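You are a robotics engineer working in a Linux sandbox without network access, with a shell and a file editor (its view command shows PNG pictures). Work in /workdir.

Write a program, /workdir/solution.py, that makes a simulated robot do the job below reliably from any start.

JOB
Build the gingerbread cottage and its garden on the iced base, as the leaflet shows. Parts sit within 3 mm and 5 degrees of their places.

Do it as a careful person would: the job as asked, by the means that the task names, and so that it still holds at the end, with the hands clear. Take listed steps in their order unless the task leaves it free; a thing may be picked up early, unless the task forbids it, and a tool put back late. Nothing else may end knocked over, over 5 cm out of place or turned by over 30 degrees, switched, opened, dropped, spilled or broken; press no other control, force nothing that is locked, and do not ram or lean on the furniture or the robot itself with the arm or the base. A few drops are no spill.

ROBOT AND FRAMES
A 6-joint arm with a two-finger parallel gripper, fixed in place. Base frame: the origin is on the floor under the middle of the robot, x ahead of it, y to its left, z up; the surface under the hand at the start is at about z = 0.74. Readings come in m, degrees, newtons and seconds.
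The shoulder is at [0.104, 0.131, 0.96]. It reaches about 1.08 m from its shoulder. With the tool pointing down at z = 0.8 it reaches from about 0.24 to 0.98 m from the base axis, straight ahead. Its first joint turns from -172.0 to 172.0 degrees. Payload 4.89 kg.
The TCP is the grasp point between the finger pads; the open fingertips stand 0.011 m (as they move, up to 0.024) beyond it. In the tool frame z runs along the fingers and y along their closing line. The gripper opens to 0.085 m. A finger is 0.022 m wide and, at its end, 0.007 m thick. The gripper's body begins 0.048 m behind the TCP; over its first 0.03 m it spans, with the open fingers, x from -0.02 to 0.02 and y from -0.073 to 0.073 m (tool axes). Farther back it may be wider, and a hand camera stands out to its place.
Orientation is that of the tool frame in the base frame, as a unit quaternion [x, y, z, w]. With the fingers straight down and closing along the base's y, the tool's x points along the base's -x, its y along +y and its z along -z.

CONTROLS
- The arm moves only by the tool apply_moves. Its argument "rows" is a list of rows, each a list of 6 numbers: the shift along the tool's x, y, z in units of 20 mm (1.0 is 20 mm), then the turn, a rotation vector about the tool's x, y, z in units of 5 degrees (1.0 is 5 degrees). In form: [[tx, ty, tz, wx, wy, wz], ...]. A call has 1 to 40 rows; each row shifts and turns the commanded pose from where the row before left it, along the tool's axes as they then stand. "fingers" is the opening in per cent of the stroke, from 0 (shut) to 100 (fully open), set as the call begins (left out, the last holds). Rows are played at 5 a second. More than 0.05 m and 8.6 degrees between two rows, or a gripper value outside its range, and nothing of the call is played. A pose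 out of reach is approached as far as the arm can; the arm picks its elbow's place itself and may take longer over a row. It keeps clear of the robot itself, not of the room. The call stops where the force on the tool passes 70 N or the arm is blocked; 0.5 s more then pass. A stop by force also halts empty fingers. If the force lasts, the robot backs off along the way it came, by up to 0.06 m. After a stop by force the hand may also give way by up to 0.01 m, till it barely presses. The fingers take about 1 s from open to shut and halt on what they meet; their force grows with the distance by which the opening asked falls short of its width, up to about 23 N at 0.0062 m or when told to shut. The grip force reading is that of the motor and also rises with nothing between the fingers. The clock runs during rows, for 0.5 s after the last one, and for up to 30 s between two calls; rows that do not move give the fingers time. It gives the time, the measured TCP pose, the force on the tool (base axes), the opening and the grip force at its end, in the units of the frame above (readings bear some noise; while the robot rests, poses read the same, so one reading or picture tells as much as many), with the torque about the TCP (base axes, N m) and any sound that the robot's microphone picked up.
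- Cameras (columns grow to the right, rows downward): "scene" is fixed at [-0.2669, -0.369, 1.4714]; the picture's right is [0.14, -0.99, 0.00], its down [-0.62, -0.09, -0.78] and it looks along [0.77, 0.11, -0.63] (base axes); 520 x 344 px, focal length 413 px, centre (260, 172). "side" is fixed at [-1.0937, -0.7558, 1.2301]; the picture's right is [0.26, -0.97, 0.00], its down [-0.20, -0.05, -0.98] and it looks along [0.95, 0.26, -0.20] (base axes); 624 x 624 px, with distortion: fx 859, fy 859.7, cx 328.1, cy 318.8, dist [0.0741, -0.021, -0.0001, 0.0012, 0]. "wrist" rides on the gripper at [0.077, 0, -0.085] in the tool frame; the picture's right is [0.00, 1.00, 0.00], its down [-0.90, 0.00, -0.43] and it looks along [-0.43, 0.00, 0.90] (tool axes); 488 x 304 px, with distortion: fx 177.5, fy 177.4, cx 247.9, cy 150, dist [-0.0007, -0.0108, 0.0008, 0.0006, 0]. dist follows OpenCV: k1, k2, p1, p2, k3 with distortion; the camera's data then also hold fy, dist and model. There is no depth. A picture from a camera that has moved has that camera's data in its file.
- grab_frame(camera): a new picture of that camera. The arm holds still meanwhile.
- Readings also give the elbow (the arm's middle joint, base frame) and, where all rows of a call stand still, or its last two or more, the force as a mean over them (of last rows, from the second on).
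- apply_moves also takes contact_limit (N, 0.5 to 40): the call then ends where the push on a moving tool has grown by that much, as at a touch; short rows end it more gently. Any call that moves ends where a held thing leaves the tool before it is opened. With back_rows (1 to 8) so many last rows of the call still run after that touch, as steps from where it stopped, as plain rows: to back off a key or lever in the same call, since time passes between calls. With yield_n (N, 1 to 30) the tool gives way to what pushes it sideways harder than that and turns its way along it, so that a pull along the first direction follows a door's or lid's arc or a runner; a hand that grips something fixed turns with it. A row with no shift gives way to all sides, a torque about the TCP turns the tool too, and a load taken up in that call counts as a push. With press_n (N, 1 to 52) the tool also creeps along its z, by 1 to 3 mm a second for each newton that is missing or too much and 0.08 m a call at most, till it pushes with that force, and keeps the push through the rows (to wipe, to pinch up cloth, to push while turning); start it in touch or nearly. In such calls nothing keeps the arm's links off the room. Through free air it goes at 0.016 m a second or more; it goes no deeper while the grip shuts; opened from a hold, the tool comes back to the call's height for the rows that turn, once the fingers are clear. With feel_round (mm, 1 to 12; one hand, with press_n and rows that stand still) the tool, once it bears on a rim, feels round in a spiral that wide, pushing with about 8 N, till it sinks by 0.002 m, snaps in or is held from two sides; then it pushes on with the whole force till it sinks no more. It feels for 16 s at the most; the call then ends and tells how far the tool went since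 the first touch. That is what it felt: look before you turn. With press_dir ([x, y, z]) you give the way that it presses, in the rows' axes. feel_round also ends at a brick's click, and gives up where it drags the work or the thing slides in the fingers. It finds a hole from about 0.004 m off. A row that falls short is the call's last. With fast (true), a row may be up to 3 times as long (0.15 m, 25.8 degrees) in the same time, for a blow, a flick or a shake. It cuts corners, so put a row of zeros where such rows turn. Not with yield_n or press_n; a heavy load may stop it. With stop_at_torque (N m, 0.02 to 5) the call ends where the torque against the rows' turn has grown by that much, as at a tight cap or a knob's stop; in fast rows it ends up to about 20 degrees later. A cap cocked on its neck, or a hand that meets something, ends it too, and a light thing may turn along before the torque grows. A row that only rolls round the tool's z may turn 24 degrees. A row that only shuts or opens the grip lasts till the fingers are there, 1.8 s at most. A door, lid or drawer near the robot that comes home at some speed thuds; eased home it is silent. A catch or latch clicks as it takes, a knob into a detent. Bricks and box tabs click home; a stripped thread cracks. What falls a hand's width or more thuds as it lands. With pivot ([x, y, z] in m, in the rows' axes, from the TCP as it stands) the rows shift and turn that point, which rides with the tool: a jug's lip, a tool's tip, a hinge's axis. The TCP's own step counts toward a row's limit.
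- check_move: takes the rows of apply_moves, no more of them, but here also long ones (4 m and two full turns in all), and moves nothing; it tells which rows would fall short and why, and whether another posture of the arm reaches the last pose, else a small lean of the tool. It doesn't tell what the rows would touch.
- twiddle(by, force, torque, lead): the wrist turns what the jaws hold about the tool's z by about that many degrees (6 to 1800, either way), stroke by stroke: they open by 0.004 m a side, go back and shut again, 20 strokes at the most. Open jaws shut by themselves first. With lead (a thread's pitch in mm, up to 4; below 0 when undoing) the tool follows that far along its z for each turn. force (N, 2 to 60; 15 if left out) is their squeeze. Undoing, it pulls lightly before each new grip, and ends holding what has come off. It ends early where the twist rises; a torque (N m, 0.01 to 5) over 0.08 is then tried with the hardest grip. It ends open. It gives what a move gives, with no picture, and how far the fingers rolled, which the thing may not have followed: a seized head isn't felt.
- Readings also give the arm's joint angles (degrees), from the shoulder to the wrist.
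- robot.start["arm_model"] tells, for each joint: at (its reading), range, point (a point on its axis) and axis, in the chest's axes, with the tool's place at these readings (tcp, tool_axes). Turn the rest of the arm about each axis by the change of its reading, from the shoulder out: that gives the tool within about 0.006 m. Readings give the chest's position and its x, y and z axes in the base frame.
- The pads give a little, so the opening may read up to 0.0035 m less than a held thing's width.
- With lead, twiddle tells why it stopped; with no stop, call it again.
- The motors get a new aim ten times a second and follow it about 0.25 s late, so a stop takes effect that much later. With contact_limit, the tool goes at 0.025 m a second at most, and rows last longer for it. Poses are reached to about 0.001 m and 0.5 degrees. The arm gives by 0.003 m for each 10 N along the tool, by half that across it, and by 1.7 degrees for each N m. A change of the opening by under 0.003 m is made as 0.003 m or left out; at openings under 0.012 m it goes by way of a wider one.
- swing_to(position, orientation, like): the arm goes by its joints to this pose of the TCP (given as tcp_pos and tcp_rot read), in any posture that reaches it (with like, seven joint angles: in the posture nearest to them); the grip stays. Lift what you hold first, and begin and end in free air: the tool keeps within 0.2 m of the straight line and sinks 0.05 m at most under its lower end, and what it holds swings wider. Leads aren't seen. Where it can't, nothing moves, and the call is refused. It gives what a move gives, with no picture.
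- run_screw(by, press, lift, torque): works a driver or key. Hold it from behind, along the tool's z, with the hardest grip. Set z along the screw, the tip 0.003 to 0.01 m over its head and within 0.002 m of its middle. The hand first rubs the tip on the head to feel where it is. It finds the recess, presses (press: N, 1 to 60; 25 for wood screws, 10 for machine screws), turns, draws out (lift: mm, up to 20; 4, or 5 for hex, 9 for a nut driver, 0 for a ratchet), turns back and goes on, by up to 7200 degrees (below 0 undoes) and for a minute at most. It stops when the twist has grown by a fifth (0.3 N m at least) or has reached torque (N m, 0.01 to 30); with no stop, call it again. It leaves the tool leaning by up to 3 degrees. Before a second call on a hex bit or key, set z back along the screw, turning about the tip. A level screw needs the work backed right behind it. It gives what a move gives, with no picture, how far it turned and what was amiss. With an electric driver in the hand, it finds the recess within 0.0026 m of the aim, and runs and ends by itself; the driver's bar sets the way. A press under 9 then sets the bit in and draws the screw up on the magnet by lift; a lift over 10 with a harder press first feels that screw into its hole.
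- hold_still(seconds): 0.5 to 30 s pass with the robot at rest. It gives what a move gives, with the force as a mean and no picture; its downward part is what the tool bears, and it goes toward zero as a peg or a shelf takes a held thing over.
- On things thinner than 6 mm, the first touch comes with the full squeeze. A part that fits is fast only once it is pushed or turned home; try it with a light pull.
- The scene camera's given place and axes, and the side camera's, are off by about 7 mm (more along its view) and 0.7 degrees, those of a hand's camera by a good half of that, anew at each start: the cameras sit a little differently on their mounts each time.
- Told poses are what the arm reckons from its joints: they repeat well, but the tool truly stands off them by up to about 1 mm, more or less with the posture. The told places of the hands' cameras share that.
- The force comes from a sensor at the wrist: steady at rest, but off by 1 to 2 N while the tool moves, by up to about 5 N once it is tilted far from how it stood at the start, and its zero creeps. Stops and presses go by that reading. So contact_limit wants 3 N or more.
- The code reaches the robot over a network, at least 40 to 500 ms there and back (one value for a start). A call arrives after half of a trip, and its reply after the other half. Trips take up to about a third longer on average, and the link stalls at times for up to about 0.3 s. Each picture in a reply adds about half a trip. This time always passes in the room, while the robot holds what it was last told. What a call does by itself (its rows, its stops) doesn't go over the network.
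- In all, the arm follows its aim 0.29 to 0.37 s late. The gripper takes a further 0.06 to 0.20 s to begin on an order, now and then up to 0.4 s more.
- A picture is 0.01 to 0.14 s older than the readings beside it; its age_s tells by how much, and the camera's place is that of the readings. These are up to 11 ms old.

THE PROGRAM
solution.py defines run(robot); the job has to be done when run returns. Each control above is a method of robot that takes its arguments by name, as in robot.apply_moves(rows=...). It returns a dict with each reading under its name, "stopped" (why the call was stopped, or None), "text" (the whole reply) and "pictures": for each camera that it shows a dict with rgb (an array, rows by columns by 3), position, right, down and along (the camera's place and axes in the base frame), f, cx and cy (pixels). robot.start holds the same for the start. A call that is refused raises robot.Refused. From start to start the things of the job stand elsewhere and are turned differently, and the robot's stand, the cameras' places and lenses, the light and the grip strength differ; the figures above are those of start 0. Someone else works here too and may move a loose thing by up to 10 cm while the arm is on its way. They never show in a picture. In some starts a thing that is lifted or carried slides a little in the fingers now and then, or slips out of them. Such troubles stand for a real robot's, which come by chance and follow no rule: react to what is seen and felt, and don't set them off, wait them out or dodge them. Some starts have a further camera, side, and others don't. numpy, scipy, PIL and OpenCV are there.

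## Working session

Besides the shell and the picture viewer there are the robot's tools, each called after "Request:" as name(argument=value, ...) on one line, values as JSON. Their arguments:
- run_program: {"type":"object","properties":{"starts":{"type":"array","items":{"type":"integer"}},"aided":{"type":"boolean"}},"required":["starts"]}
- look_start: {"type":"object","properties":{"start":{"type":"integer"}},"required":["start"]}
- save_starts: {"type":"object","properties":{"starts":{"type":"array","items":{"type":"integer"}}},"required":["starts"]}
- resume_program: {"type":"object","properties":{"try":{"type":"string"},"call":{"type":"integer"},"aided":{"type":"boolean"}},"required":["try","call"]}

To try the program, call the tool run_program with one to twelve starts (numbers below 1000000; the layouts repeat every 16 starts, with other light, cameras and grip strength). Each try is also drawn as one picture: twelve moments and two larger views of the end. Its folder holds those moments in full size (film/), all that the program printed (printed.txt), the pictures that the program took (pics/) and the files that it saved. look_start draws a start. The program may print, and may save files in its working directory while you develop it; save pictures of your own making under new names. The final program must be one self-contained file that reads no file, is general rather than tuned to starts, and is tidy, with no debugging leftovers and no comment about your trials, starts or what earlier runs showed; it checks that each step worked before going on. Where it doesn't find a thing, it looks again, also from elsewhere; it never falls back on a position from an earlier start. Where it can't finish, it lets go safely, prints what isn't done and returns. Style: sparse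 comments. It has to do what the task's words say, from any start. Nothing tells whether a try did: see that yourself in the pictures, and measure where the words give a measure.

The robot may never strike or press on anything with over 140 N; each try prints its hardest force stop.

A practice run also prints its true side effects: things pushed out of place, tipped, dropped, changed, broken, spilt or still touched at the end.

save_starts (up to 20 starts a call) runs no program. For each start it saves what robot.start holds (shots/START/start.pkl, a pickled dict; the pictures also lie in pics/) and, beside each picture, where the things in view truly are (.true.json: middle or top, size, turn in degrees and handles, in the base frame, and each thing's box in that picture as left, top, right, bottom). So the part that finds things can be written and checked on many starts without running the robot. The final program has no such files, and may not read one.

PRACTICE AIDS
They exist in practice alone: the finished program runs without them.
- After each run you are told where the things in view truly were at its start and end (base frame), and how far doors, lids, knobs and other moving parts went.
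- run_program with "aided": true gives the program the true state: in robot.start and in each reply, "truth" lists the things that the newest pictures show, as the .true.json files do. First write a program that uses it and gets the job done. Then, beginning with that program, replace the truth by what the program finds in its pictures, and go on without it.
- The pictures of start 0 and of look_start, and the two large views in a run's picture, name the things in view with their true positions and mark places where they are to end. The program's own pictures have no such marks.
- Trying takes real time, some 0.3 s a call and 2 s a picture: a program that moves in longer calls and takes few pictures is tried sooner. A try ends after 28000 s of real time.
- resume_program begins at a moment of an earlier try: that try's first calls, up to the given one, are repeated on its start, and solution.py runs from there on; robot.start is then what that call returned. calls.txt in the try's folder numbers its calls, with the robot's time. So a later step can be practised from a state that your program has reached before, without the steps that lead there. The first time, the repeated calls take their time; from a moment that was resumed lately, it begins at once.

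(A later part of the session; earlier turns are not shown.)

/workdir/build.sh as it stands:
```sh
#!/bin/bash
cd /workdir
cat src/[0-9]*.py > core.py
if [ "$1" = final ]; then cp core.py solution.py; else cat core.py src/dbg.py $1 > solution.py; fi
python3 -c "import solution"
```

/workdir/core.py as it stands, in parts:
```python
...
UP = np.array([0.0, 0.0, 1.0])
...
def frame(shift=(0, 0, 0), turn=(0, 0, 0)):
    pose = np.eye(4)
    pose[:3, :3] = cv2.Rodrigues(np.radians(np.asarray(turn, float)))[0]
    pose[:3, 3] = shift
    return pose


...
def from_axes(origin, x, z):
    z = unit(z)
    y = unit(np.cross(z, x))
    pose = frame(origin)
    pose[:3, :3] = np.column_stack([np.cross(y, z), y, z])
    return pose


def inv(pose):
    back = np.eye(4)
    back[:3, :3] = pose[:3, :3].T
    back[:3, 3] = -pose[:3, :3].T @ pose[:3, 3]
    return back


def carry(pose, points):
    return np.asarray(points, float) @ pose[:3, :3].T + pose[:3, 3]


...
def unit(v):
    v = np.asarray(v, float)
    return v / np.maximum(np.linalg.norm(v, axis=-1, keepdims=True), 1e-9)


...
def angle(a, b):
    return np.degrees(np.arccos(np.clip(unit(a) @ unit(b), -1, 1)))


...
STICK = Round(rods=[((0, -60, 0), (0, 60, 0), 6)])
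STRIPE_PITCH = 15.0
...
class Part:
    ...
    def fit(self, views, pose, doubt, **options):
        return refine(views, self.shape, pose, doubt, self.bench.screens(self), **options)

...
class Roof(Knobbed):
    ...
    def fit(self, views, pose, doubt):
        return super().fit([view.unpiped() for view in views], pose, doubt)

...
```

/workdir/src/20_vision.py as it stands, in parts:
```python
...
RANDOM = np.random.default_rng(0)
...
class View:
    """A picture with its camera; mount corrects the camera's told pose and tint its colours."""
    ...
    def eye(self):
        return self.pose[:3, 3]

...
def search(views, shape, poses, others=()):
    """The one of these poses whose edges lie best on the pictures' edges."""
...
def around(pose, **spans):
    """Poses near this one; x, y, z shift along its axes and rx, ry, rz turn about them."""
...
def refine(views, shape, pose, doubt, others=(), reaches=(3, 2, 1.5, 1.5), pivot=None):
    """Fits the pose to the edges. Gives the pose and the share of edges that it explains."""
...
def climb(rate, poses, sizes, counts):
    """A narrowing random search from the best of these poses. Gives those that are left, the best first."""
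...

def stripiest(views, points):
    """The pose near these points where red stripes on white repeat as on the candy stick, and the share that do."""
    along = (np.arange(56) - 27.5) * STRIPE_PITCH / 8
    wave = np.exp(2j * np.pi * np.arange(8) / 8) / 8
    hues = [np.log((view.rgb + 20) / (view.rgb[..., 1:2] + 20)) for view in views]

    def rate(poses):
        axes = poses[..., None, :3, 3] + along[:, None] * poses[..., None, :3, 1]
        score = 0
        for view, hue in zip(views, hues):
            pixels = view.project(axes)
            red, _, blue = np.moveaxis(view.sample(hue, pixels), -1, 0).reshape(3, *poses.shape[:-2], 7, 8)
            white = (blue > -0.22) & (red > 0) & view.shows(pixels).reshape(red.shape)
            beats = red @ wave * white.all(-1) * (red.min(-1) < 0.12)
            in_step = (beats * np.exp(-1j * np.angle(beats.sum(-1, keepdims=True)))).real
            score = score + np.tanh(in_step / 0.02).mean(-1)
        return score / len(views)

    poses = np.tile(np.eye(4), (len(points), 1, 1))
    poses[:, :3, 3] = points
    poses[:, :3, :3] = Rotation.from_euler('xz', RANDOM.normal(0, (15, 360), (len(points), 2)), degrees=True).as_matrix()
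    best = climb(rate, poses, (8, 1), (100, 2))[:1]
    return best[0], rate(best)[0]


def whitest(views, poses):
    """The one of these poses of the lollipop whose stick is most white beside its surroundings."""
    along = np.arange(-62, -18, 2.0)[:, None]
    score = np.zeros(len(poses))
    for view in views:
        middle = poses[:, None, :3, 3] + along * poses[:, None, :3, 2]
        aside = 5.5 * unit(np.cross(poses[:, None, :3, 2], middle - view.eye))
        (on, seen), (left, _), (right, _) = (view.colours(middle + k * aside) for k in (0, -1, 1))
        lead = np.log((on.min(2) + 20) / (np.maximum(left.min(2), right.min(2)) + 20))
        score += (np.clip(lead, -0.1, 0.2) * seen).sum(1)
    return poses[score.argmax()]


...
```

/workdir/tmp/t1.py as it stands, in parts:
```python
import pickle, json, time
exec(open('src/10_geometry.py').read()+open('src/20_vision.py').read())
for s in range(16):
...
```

View /workdir/tmp/a.png

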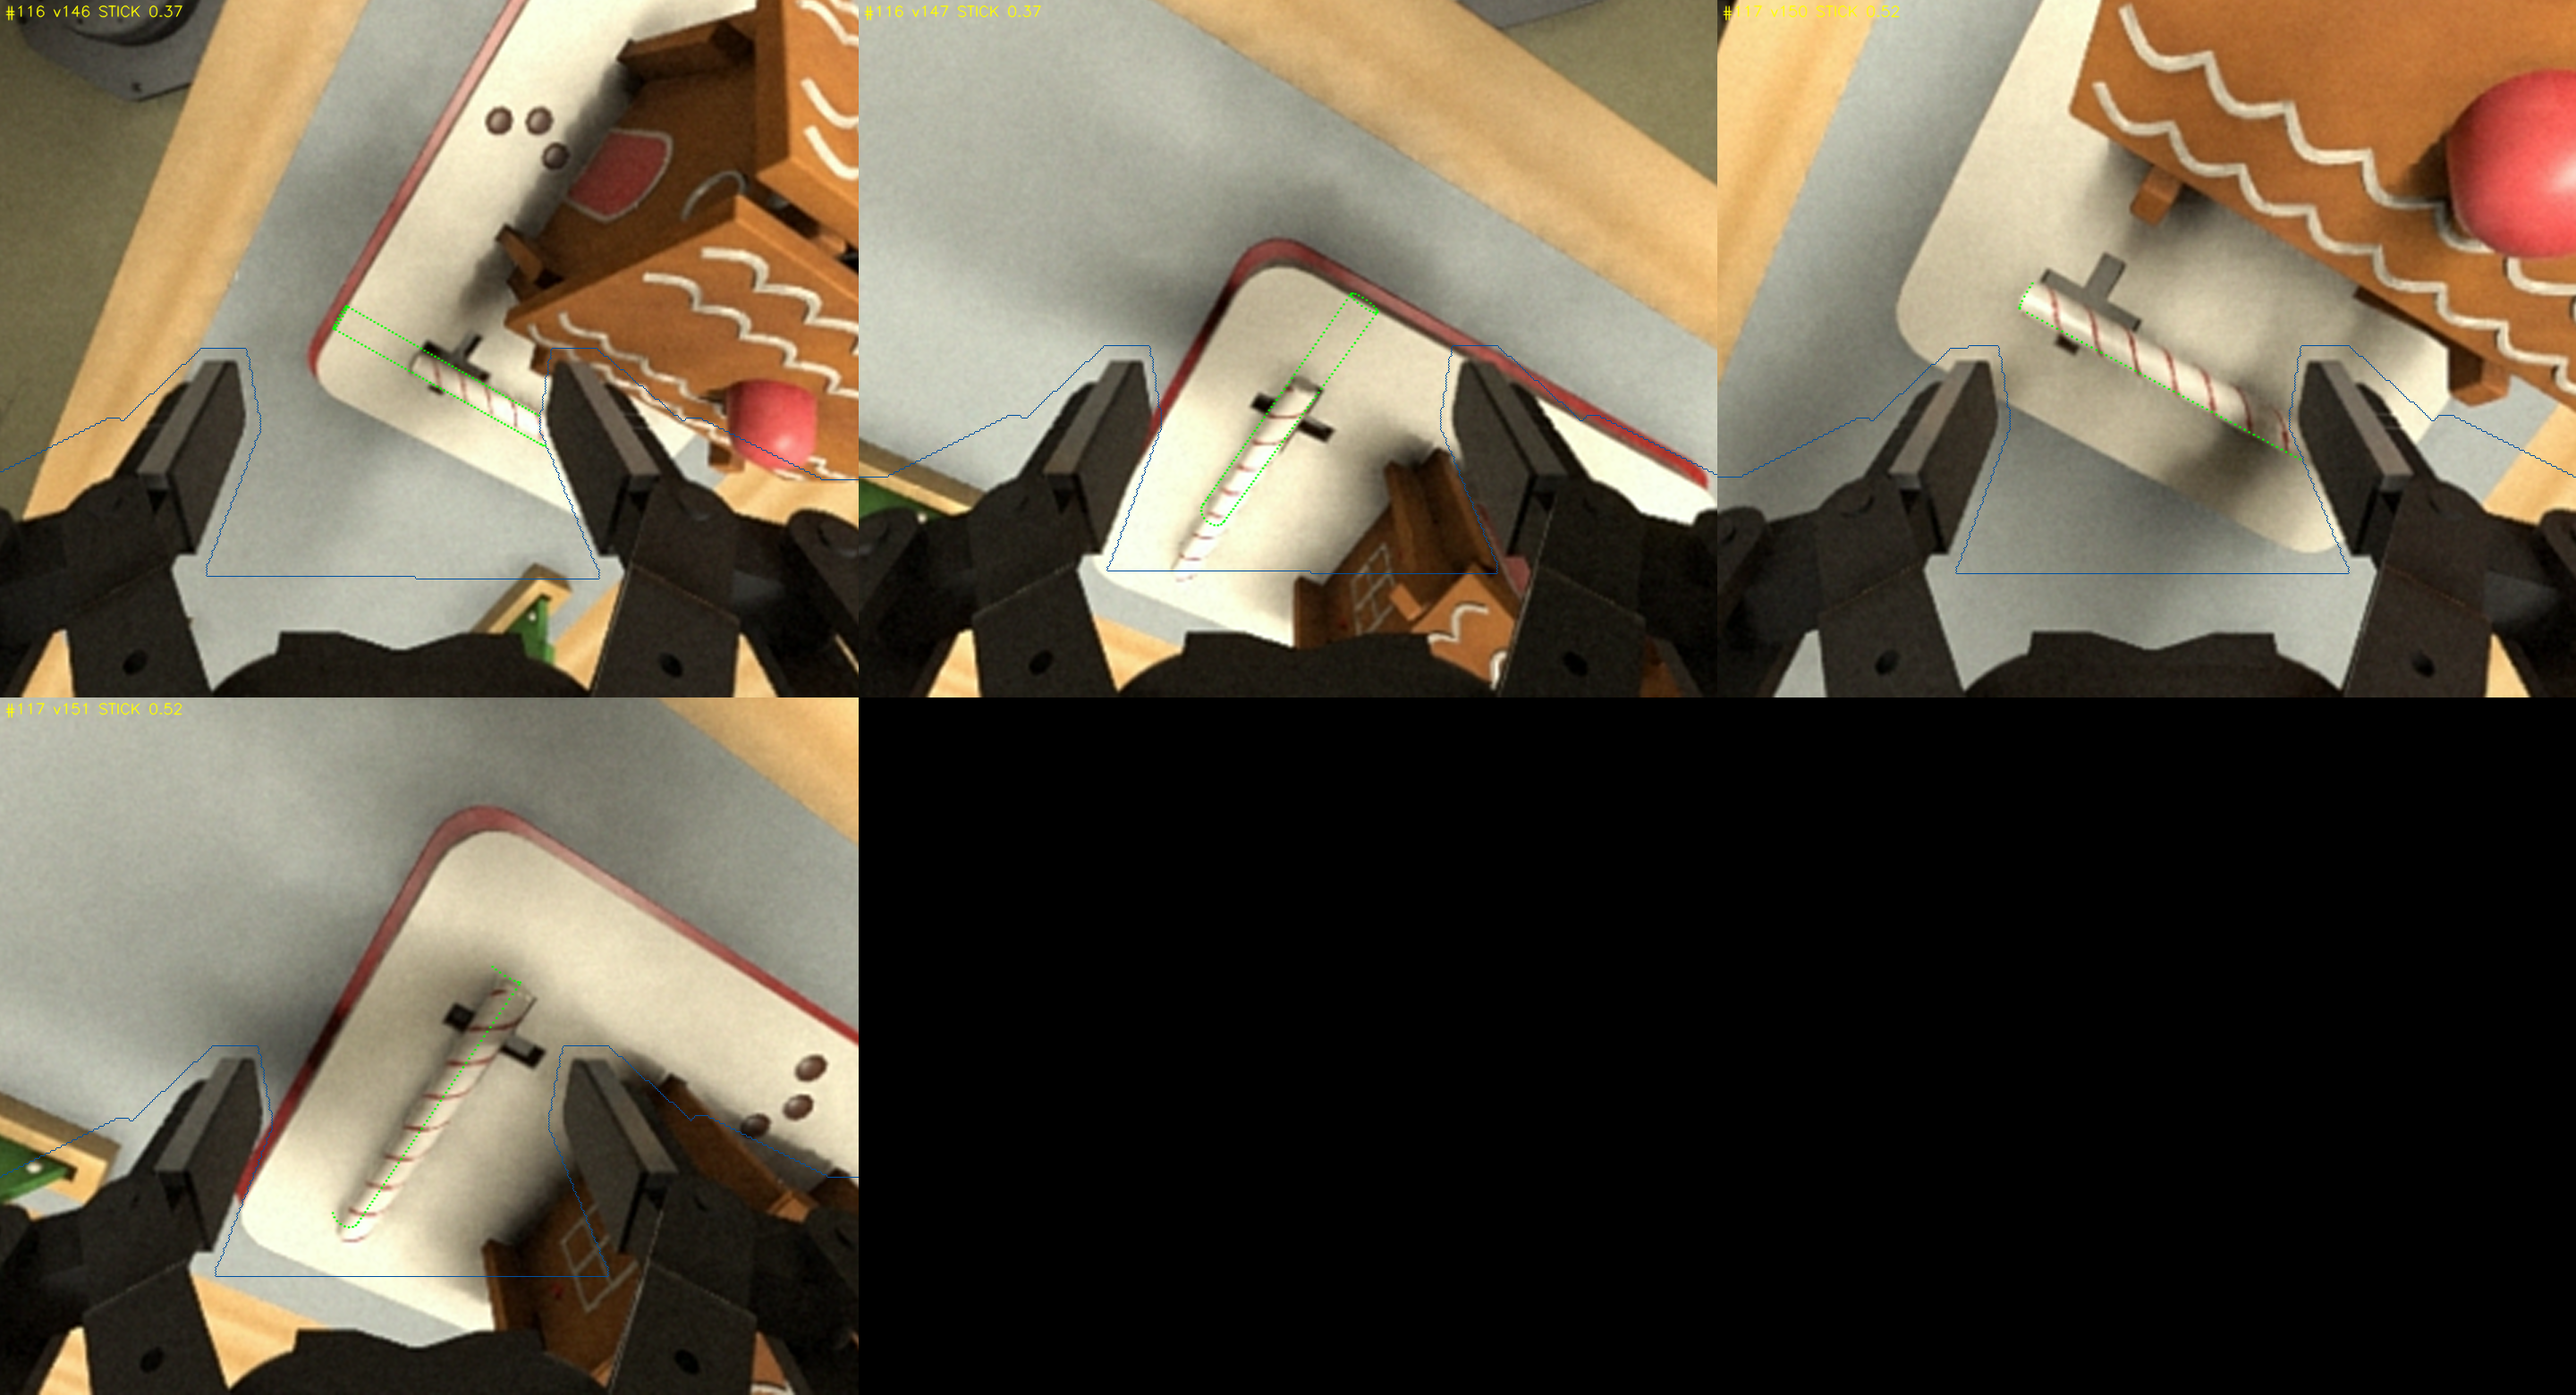

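```bash
cd /workdir && python3 - <<'EOF'
s=open('src/20_vision.py').read()
a=s.index('def stripiest'); b=s.index('def whitest')
s=s[:a]+'''def striped(views, poses, lanes=(-4.5, 0, 4.5)):
    """The share of the candy stick's length that shows its red stripes on white in each pose."""
    along = (np.arange(64) - 31.5) * STRIPE_PITCH / 8
    wave = np.exp(2j * np.pi * np.arange(8) / 8) / 8
    middle, axis = poses[..., None, :3, 3], poses[..., None, :3, 1]
    score = 0
    for view, lane in itertools.product(views, lanes):
        colours, seen = view.colours(middle + along[:, None] * axis + lane * unit(np.cross(axis, middle - view.eye)))
        red, blue = (np.log((colours[..., k] + 20) / (colours[..., 1] + 20)).reshape(*poses.shape[:-2], 8, 8) for k in (0, 2))
        white = (blue > -0.22) & (red > 0) & seen.reshape(red.shape)
        beats = red @ wave * white.all(-1) * (red.min(-1) < 0.12)
        in_step = (beats * np.exp(-1j * np.angle(beats.sum(-1, keepdims=True)))).real
        score = score + np.tanh(in_step / 0.02).mean(-1)
    return score / len(views) / len(lanes)


def stripiest(views, points):
    """The pose near these points that looks most like the candy stick."""
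    poses = np.tile(np.eye(4), (len(points), 1, 1))
    poses[:, :3, 3] = points
    poses[:, :3, :3] = Rotation.from_euler('xz', RANDOM.normal(0, (15, 360), (len(points), 2)), degrees=True).as_matrix()
    rough = climb(lambda poses: striped(views, poses, [0]), poses, (8, 1), (100, 2))[0]
    return climb(lambda poses: striped(views, poses), around(rough, x=(4, 2), y=(30, 2), z=(6, 2)), (2, 0.3), (20, 1))[0]


'''+s[b:]
open('src/20_vision.py','w').write(s)
EOF
./build.sh; cat > tmp/st5.py <<'EOF'
import sys,pickle,glob,time; sys.path.insert(0,'/workdir')
from core import *
for r in ['031_start1','031_start3','031_start10']:
    L=pickle.load(open('/workdir/runs/'+r+'/log.pkl','rb')); n=0
    for k,f in enumerate(L['fits']):
        if f[1]!='STICK' or len(f[0])!=2: continue
        n+=1
        if n>4: break
        b=f[6]; views=[View(*L['views'][n]) for n in f[0]]
        t=[t for n in f[0] for t in L['truth'][n] or [] if 'stick' in t['name']][0]
        c=np.array(t['centre'])*1000-b[:3,:3]@(1.3,-0.3,0.6)
        for rep in range(2):
            t0=time.time()
            p=stripiest(views,f[3][:3,3]+RANDOM.normal(0,15,(10000,3)))
            p=from_axes(p[:3, 3], np.cross(p[:3, 1], UP), np.cross(np.cross(p[:3, 1], UP), p[:3, 1]))
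            p2,s2=refine(views,STICK,search(views,STICK,around(p,y=(8,1))),(1,1,1,1,0,1),reaches=(1.5,1.5))
            print(r,k,f[0],'%.2f'%striped(views,p[None])[0],'err',np.round(carry(inv(p),c),1),'pitch %.1f'%(90-angle(p[:3,1],UP)),'| edges %.2f'%s2,np.round(carry(inv(p2),c),1),'pitch %.1f'%(90-angle(p2[:3,1],UP)),'%.2f'%striped(views,p2[None])[0],'%.1fs'%(time.time()-t0))
EOF
python3 tmp/st5.py
```

```text
031_start1 109 [134, 135] 0.73 err [ 1.2 -1.4  2.2] pitch -1.1 | edges 0.79 [ 1.6 -0.3  1.1] pitch -0.8 0.68 0.8s
031_start1 109 [134, 135] 0.71 err [ 2.4 -2.8 -1.4] pitch 0.7 | edges 0.81 [ 1.6 -1.2 -0.8] pitch 0.5 0.66 0.8s
031_start1 116 [146, 147] 0.43 err [-1.4 51.8 -4.2] pitch 2.8 | edges 0.31 [-1.3 49.  -4.9] pitch 3.3 0.28 0.7s
031_start1 116 [146, 147] 0.40 err [ 4.8 -0.3  3.2] pitch -1.0 | edges 0.44 [4.4 0.6 3.2] pitch -1.1 0.35 0.8s
031_start1 117 [150, 151] 0.74 err [-1.5  0.   1.8] pitch 0.8 | edges 0.54 [-1.4  0.1  1.2] pitch 0.7 0.70 0.8s
031_start1 117 [150, 151] 0.76 err [ 1.8  2.3 -0.4] pitch -0.1 | edges 0.55 [ 1.5  0.3 -0.1] pitch -0.1 0.66 0.8s
031_start3 100 [109, 110] 0.77 err [-0.3  1.7 -1.6] pitch -0.7 | edges 0.80 [-0.7 -0.5 -0.8] pitch -0.6 0.73 0.7s
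031_start3 100 [109, 110] 0.77 err [ 0.9 -0.8  0.3] pitch 0.1 | edges 0.81 [0.9 0.2 0.1] pitch -0.1 0.74 0.7s
031_start3 103 [115, 116] 0.88 err [ 0.7 -0.8 -1.2] pitch 0.8 | edges 0.67 [ 0.5  0.1 -0.7] pitch 0.8 0.87 0.7s
031_start3 103 [115, 116] 0.88 err [ 0.7 -0.8 -1. ] pitch 0.6 | edges 0.69 [ 0.5  0.1 -0.6] pitch 0.8 0.87 0.7s
031_start10 77 [90, 91] 0.79 err [-1.2  2.  -1.8] pitch 0.6 | edges 0.78 [-1.7  0.2 -0.8] pitch 0.7 0.68 0.8s
031_start10 77 [90, 91] 0.79 err [ 1.2 -1.9 -1.4] pitch -0.0 | edges 0.81 [ 1.7 -0.2 -0.4] pitch -0.1 0.72 0.8s
031_start10 80 [96, 97] 0.86 err [-1.4 -1.1 -0.9] pitch 0.5 | edges 0.84 [-1.4  0.1 -0.3] pitch -0.4 0.82 0.7s
031_start10 80 [96, 97] 0.86 err [ 1.4  1.  -0.9] pitch -0.4 | edges 0.84 [ 1.4 -0.2 -0.2] pitch 0.3 0.82 0.7s
```

```bash
cd /workdir && cat > tmp/inhand4.py <<'EOF'
import sys,pickle,time; sys.path.insert(0,'/workdir')
from core import *
import core
def find(view,shape,held):
    tips, line = view.tool @ frame((0, 0, 20)), np.r_[held[1, :3], 0]
    forms = [frame(shape.middle) @ (np.eye(4) - k * np.outer(line, line)) @ frame(-shape.middle) for k in (0, 0.03, 0.06, 0.09)]
    pose = view.tool @ held @ forms[1]
    for spans in (dict(x=(6, 3), z=(6, 3), rx=(15, 3), ry=(30, 3), rz=(6, 3)), dict(x=(3, 1), y=(2,2), z=(3, 1), rx=(3, 1.5), ry=(3, 1.5), rz=(3, 1.5))):
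        pose = search([view], shape, around(tips, **spans) @ inv(tips) @ pose)
    pose = pose @ np.linalg.inv(forms[1])
    fits = [(*refine([view], shape, pose @ form, (1, 1, 1, 4, 4, 4), reaches=(4, 3, 2, 1.5, 1.5), pivot=tips), form) for form in forms]
    pose, share, form = max(fits, key=lambda fit: fit[1])
    return pose @ np.linalg.inv(form), share, [round(f[1],2) for f in fits]
cases={'031_start1':[72,73,97,98],'031_start3':[72,73,82,83],'031_start8':[30,31,62,79,80,89,90],'031_start9':[30,31,48,83,84,101,102]}
for r,ns in cases.items():
    L=pickle.load(open(f'/workdir/runs/{r}/log.pkl','rb')); b=L['fits'][-1][6]
    for n in ns:
        view=View(*L['views'][n]); name,held,sh=L['held'][n]; shape=getattr(core,sh)
        t0=time.time()
        pose,share,all_=find(view,shape,held)
        ts=[t for t in L['truth'][n] if name.split()[-1] in t['name']]
        t=min(ts,key=lambda t:np.linalg.norm(np.array(t['centre'])*1000-view.tool[:3,3]))
        c=np.array(t['centre'])*1000-b[:3,:3]@(1.3,-0.3,0.6)
        print(r,n,name,all_,'err(part)',np.round(carry(inv(pose),c)-shape.middle,1),'tilt %.1f true'%angle(pose[:3,2],UP),t['tilt'],'yaw %.1f'%np.degrees(np.arctan2(pose[1,0],pose[0,0])),t['yaw'],'%.1fs'%(time.time()-t0))
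EOF
python3 tmp/inhand4.py
```

```text
031_start1 72 door gable [0.89, 0.85, 0.75, 0.52] err(part) [-4.1  4.   0.7] tilt 94.3 true 92 yaw -151.9 -152.0 4.0s
031_start1 73 door gable [0.8, 0.8, 0.7, 0.64] err(part) [-1.1  4.4  1.4] tilt 13.3 true 13 yaw -26.9 -28.0 3.1s
031_start1 97 door gable [0.58, 0.82, 0.77, 0.62] err(part) [-0.1  2.2  3.3] tilt 73.3 true 72 yaw 152.8 -26.0 2.9s
031_start1 98 door gable [0.64, 0.79, 0.69, 0.65] err(part) [1.8 2.  1.8] tilt 2.8 true 3 yaw 107.4 -72.0 3.1s
031_start3 72 door gable [0.6, 0.73, 0.58, 0.56] err(part) [-4.4  4.4  0.1] tilt 90.7 true 88 yaw -130.5 -132.0 3.1s
031_start3 73 door gable [0.56, 0.75, 0.65, 0.6] err(part) [-4.5  5.6 -0.3] tilt 6.9 true 7 yaw 101.7 100.0 3.3s
031_start3 82 door gable [0.72, 0.78, 0.71, 0.54] err(part) [ 3.5  5.9 -1.5] tilt 82.6 true 80 yaw -79.5 102.0 3.4s
031_start3 83 door gable [0.58, 0.69, 0.66, 0.48] err(part) [ 4.2  5.4 -2.1] tilt 8.9 true 6 yaw -16.1 165.0 3.5s
031_start8 30 right wall [0.77, 0.76, 0.78, 0.56] err(part) [1.5 1.2 0.1] tilt 89.4 true 90 yaw -15.6 164.0 2.1s
031_start8 31 right wall [0.7, 0.71, 0.66, 0.54] err(part) [-1.1 -0.9 -1.6] tilt 0.8 true 0 yaw 106.1 -76.0 2.0s
031_start8 62 door gable [0.78, 0.74, 0.65, 0.49] err(part) [-0.5  0.1 -0.2] tilt 79.8 true 80 yaw -137.4 -138.0 2.8s
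031_start8 79 door gable [0.6, 0.7, 0.67, 0.48] err(part) [-2.4  4.5  0.9] tilt 109.6 true 106 yaw -132.0 -134.0 3.0s
031_start8 80 door gable [0.65, 0.68, 0.58, 0.55] err(part) [-1.6  5.9  1.2] tilt 8.3 true 7 yaw -15.8 -17.0 3.5s
031_start8 89 door gable [0.76, 0.74, 0.69, 0.47] err(part) [-4.6  6.5  2. ] tilt 84.4 true 83 yaw 176.3 -4.0 3.2s
031_start8 90 door gable [0.72, 0.69, 0.65, 0.54] err(part) [-3.   6.2  1.4] tilt 6.6 true 6 yaw -15.1 164.0 3.4s
031_start9 30 right wall [0.77, 0.66, 0.61, 0.41] err(part) [ 0.8 -2.   1.3] tilt 48.3 true 48 yaw -138.5 -138.0 2.0s
031_start9 31 right wall [0.68, 0.81, 0.68, 0.52] err(part) [-1.4 -0.5  0. ] tilt 1.7 true 0 yaw -103.0 -104.0 2.0s
031_start9 48 left wall [0.79, 0.73, 0.66, 0.49] err(part) [-0.6  0.4 -0.9] tilt 74.3 true 73 yaw 5.9 -174.0 2.1s
031_start9 83 left wall [0.73, 0.75, 0.57, 0.55] err(part) [ 0.2 -1.2 -0.9] tilt 73.5 true 74 yaw 19.2 -161.0 2.0s
031_start9 84 left wall [0.68, 0.63, 0.63, 0.55] err(part) [-0.   1.7  1. ] tilt 3.1 true 2 yaw 77.1 -104.0 2.1s
031_start9 101 window gable [0.55, 0.74, 0.72, 0.43] err(part) [-1.6  1.8  1.1] tilt 106.8 true 107 yaw 52.8 -127.0 2.0s
031_start9 102 window gable [0.47, 0.58, 0.76, 0.31] err(part) [-0.8 -0.9  2.1] tilt 90.7 true 90 yaw -137.2 43.0 2.1s
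```

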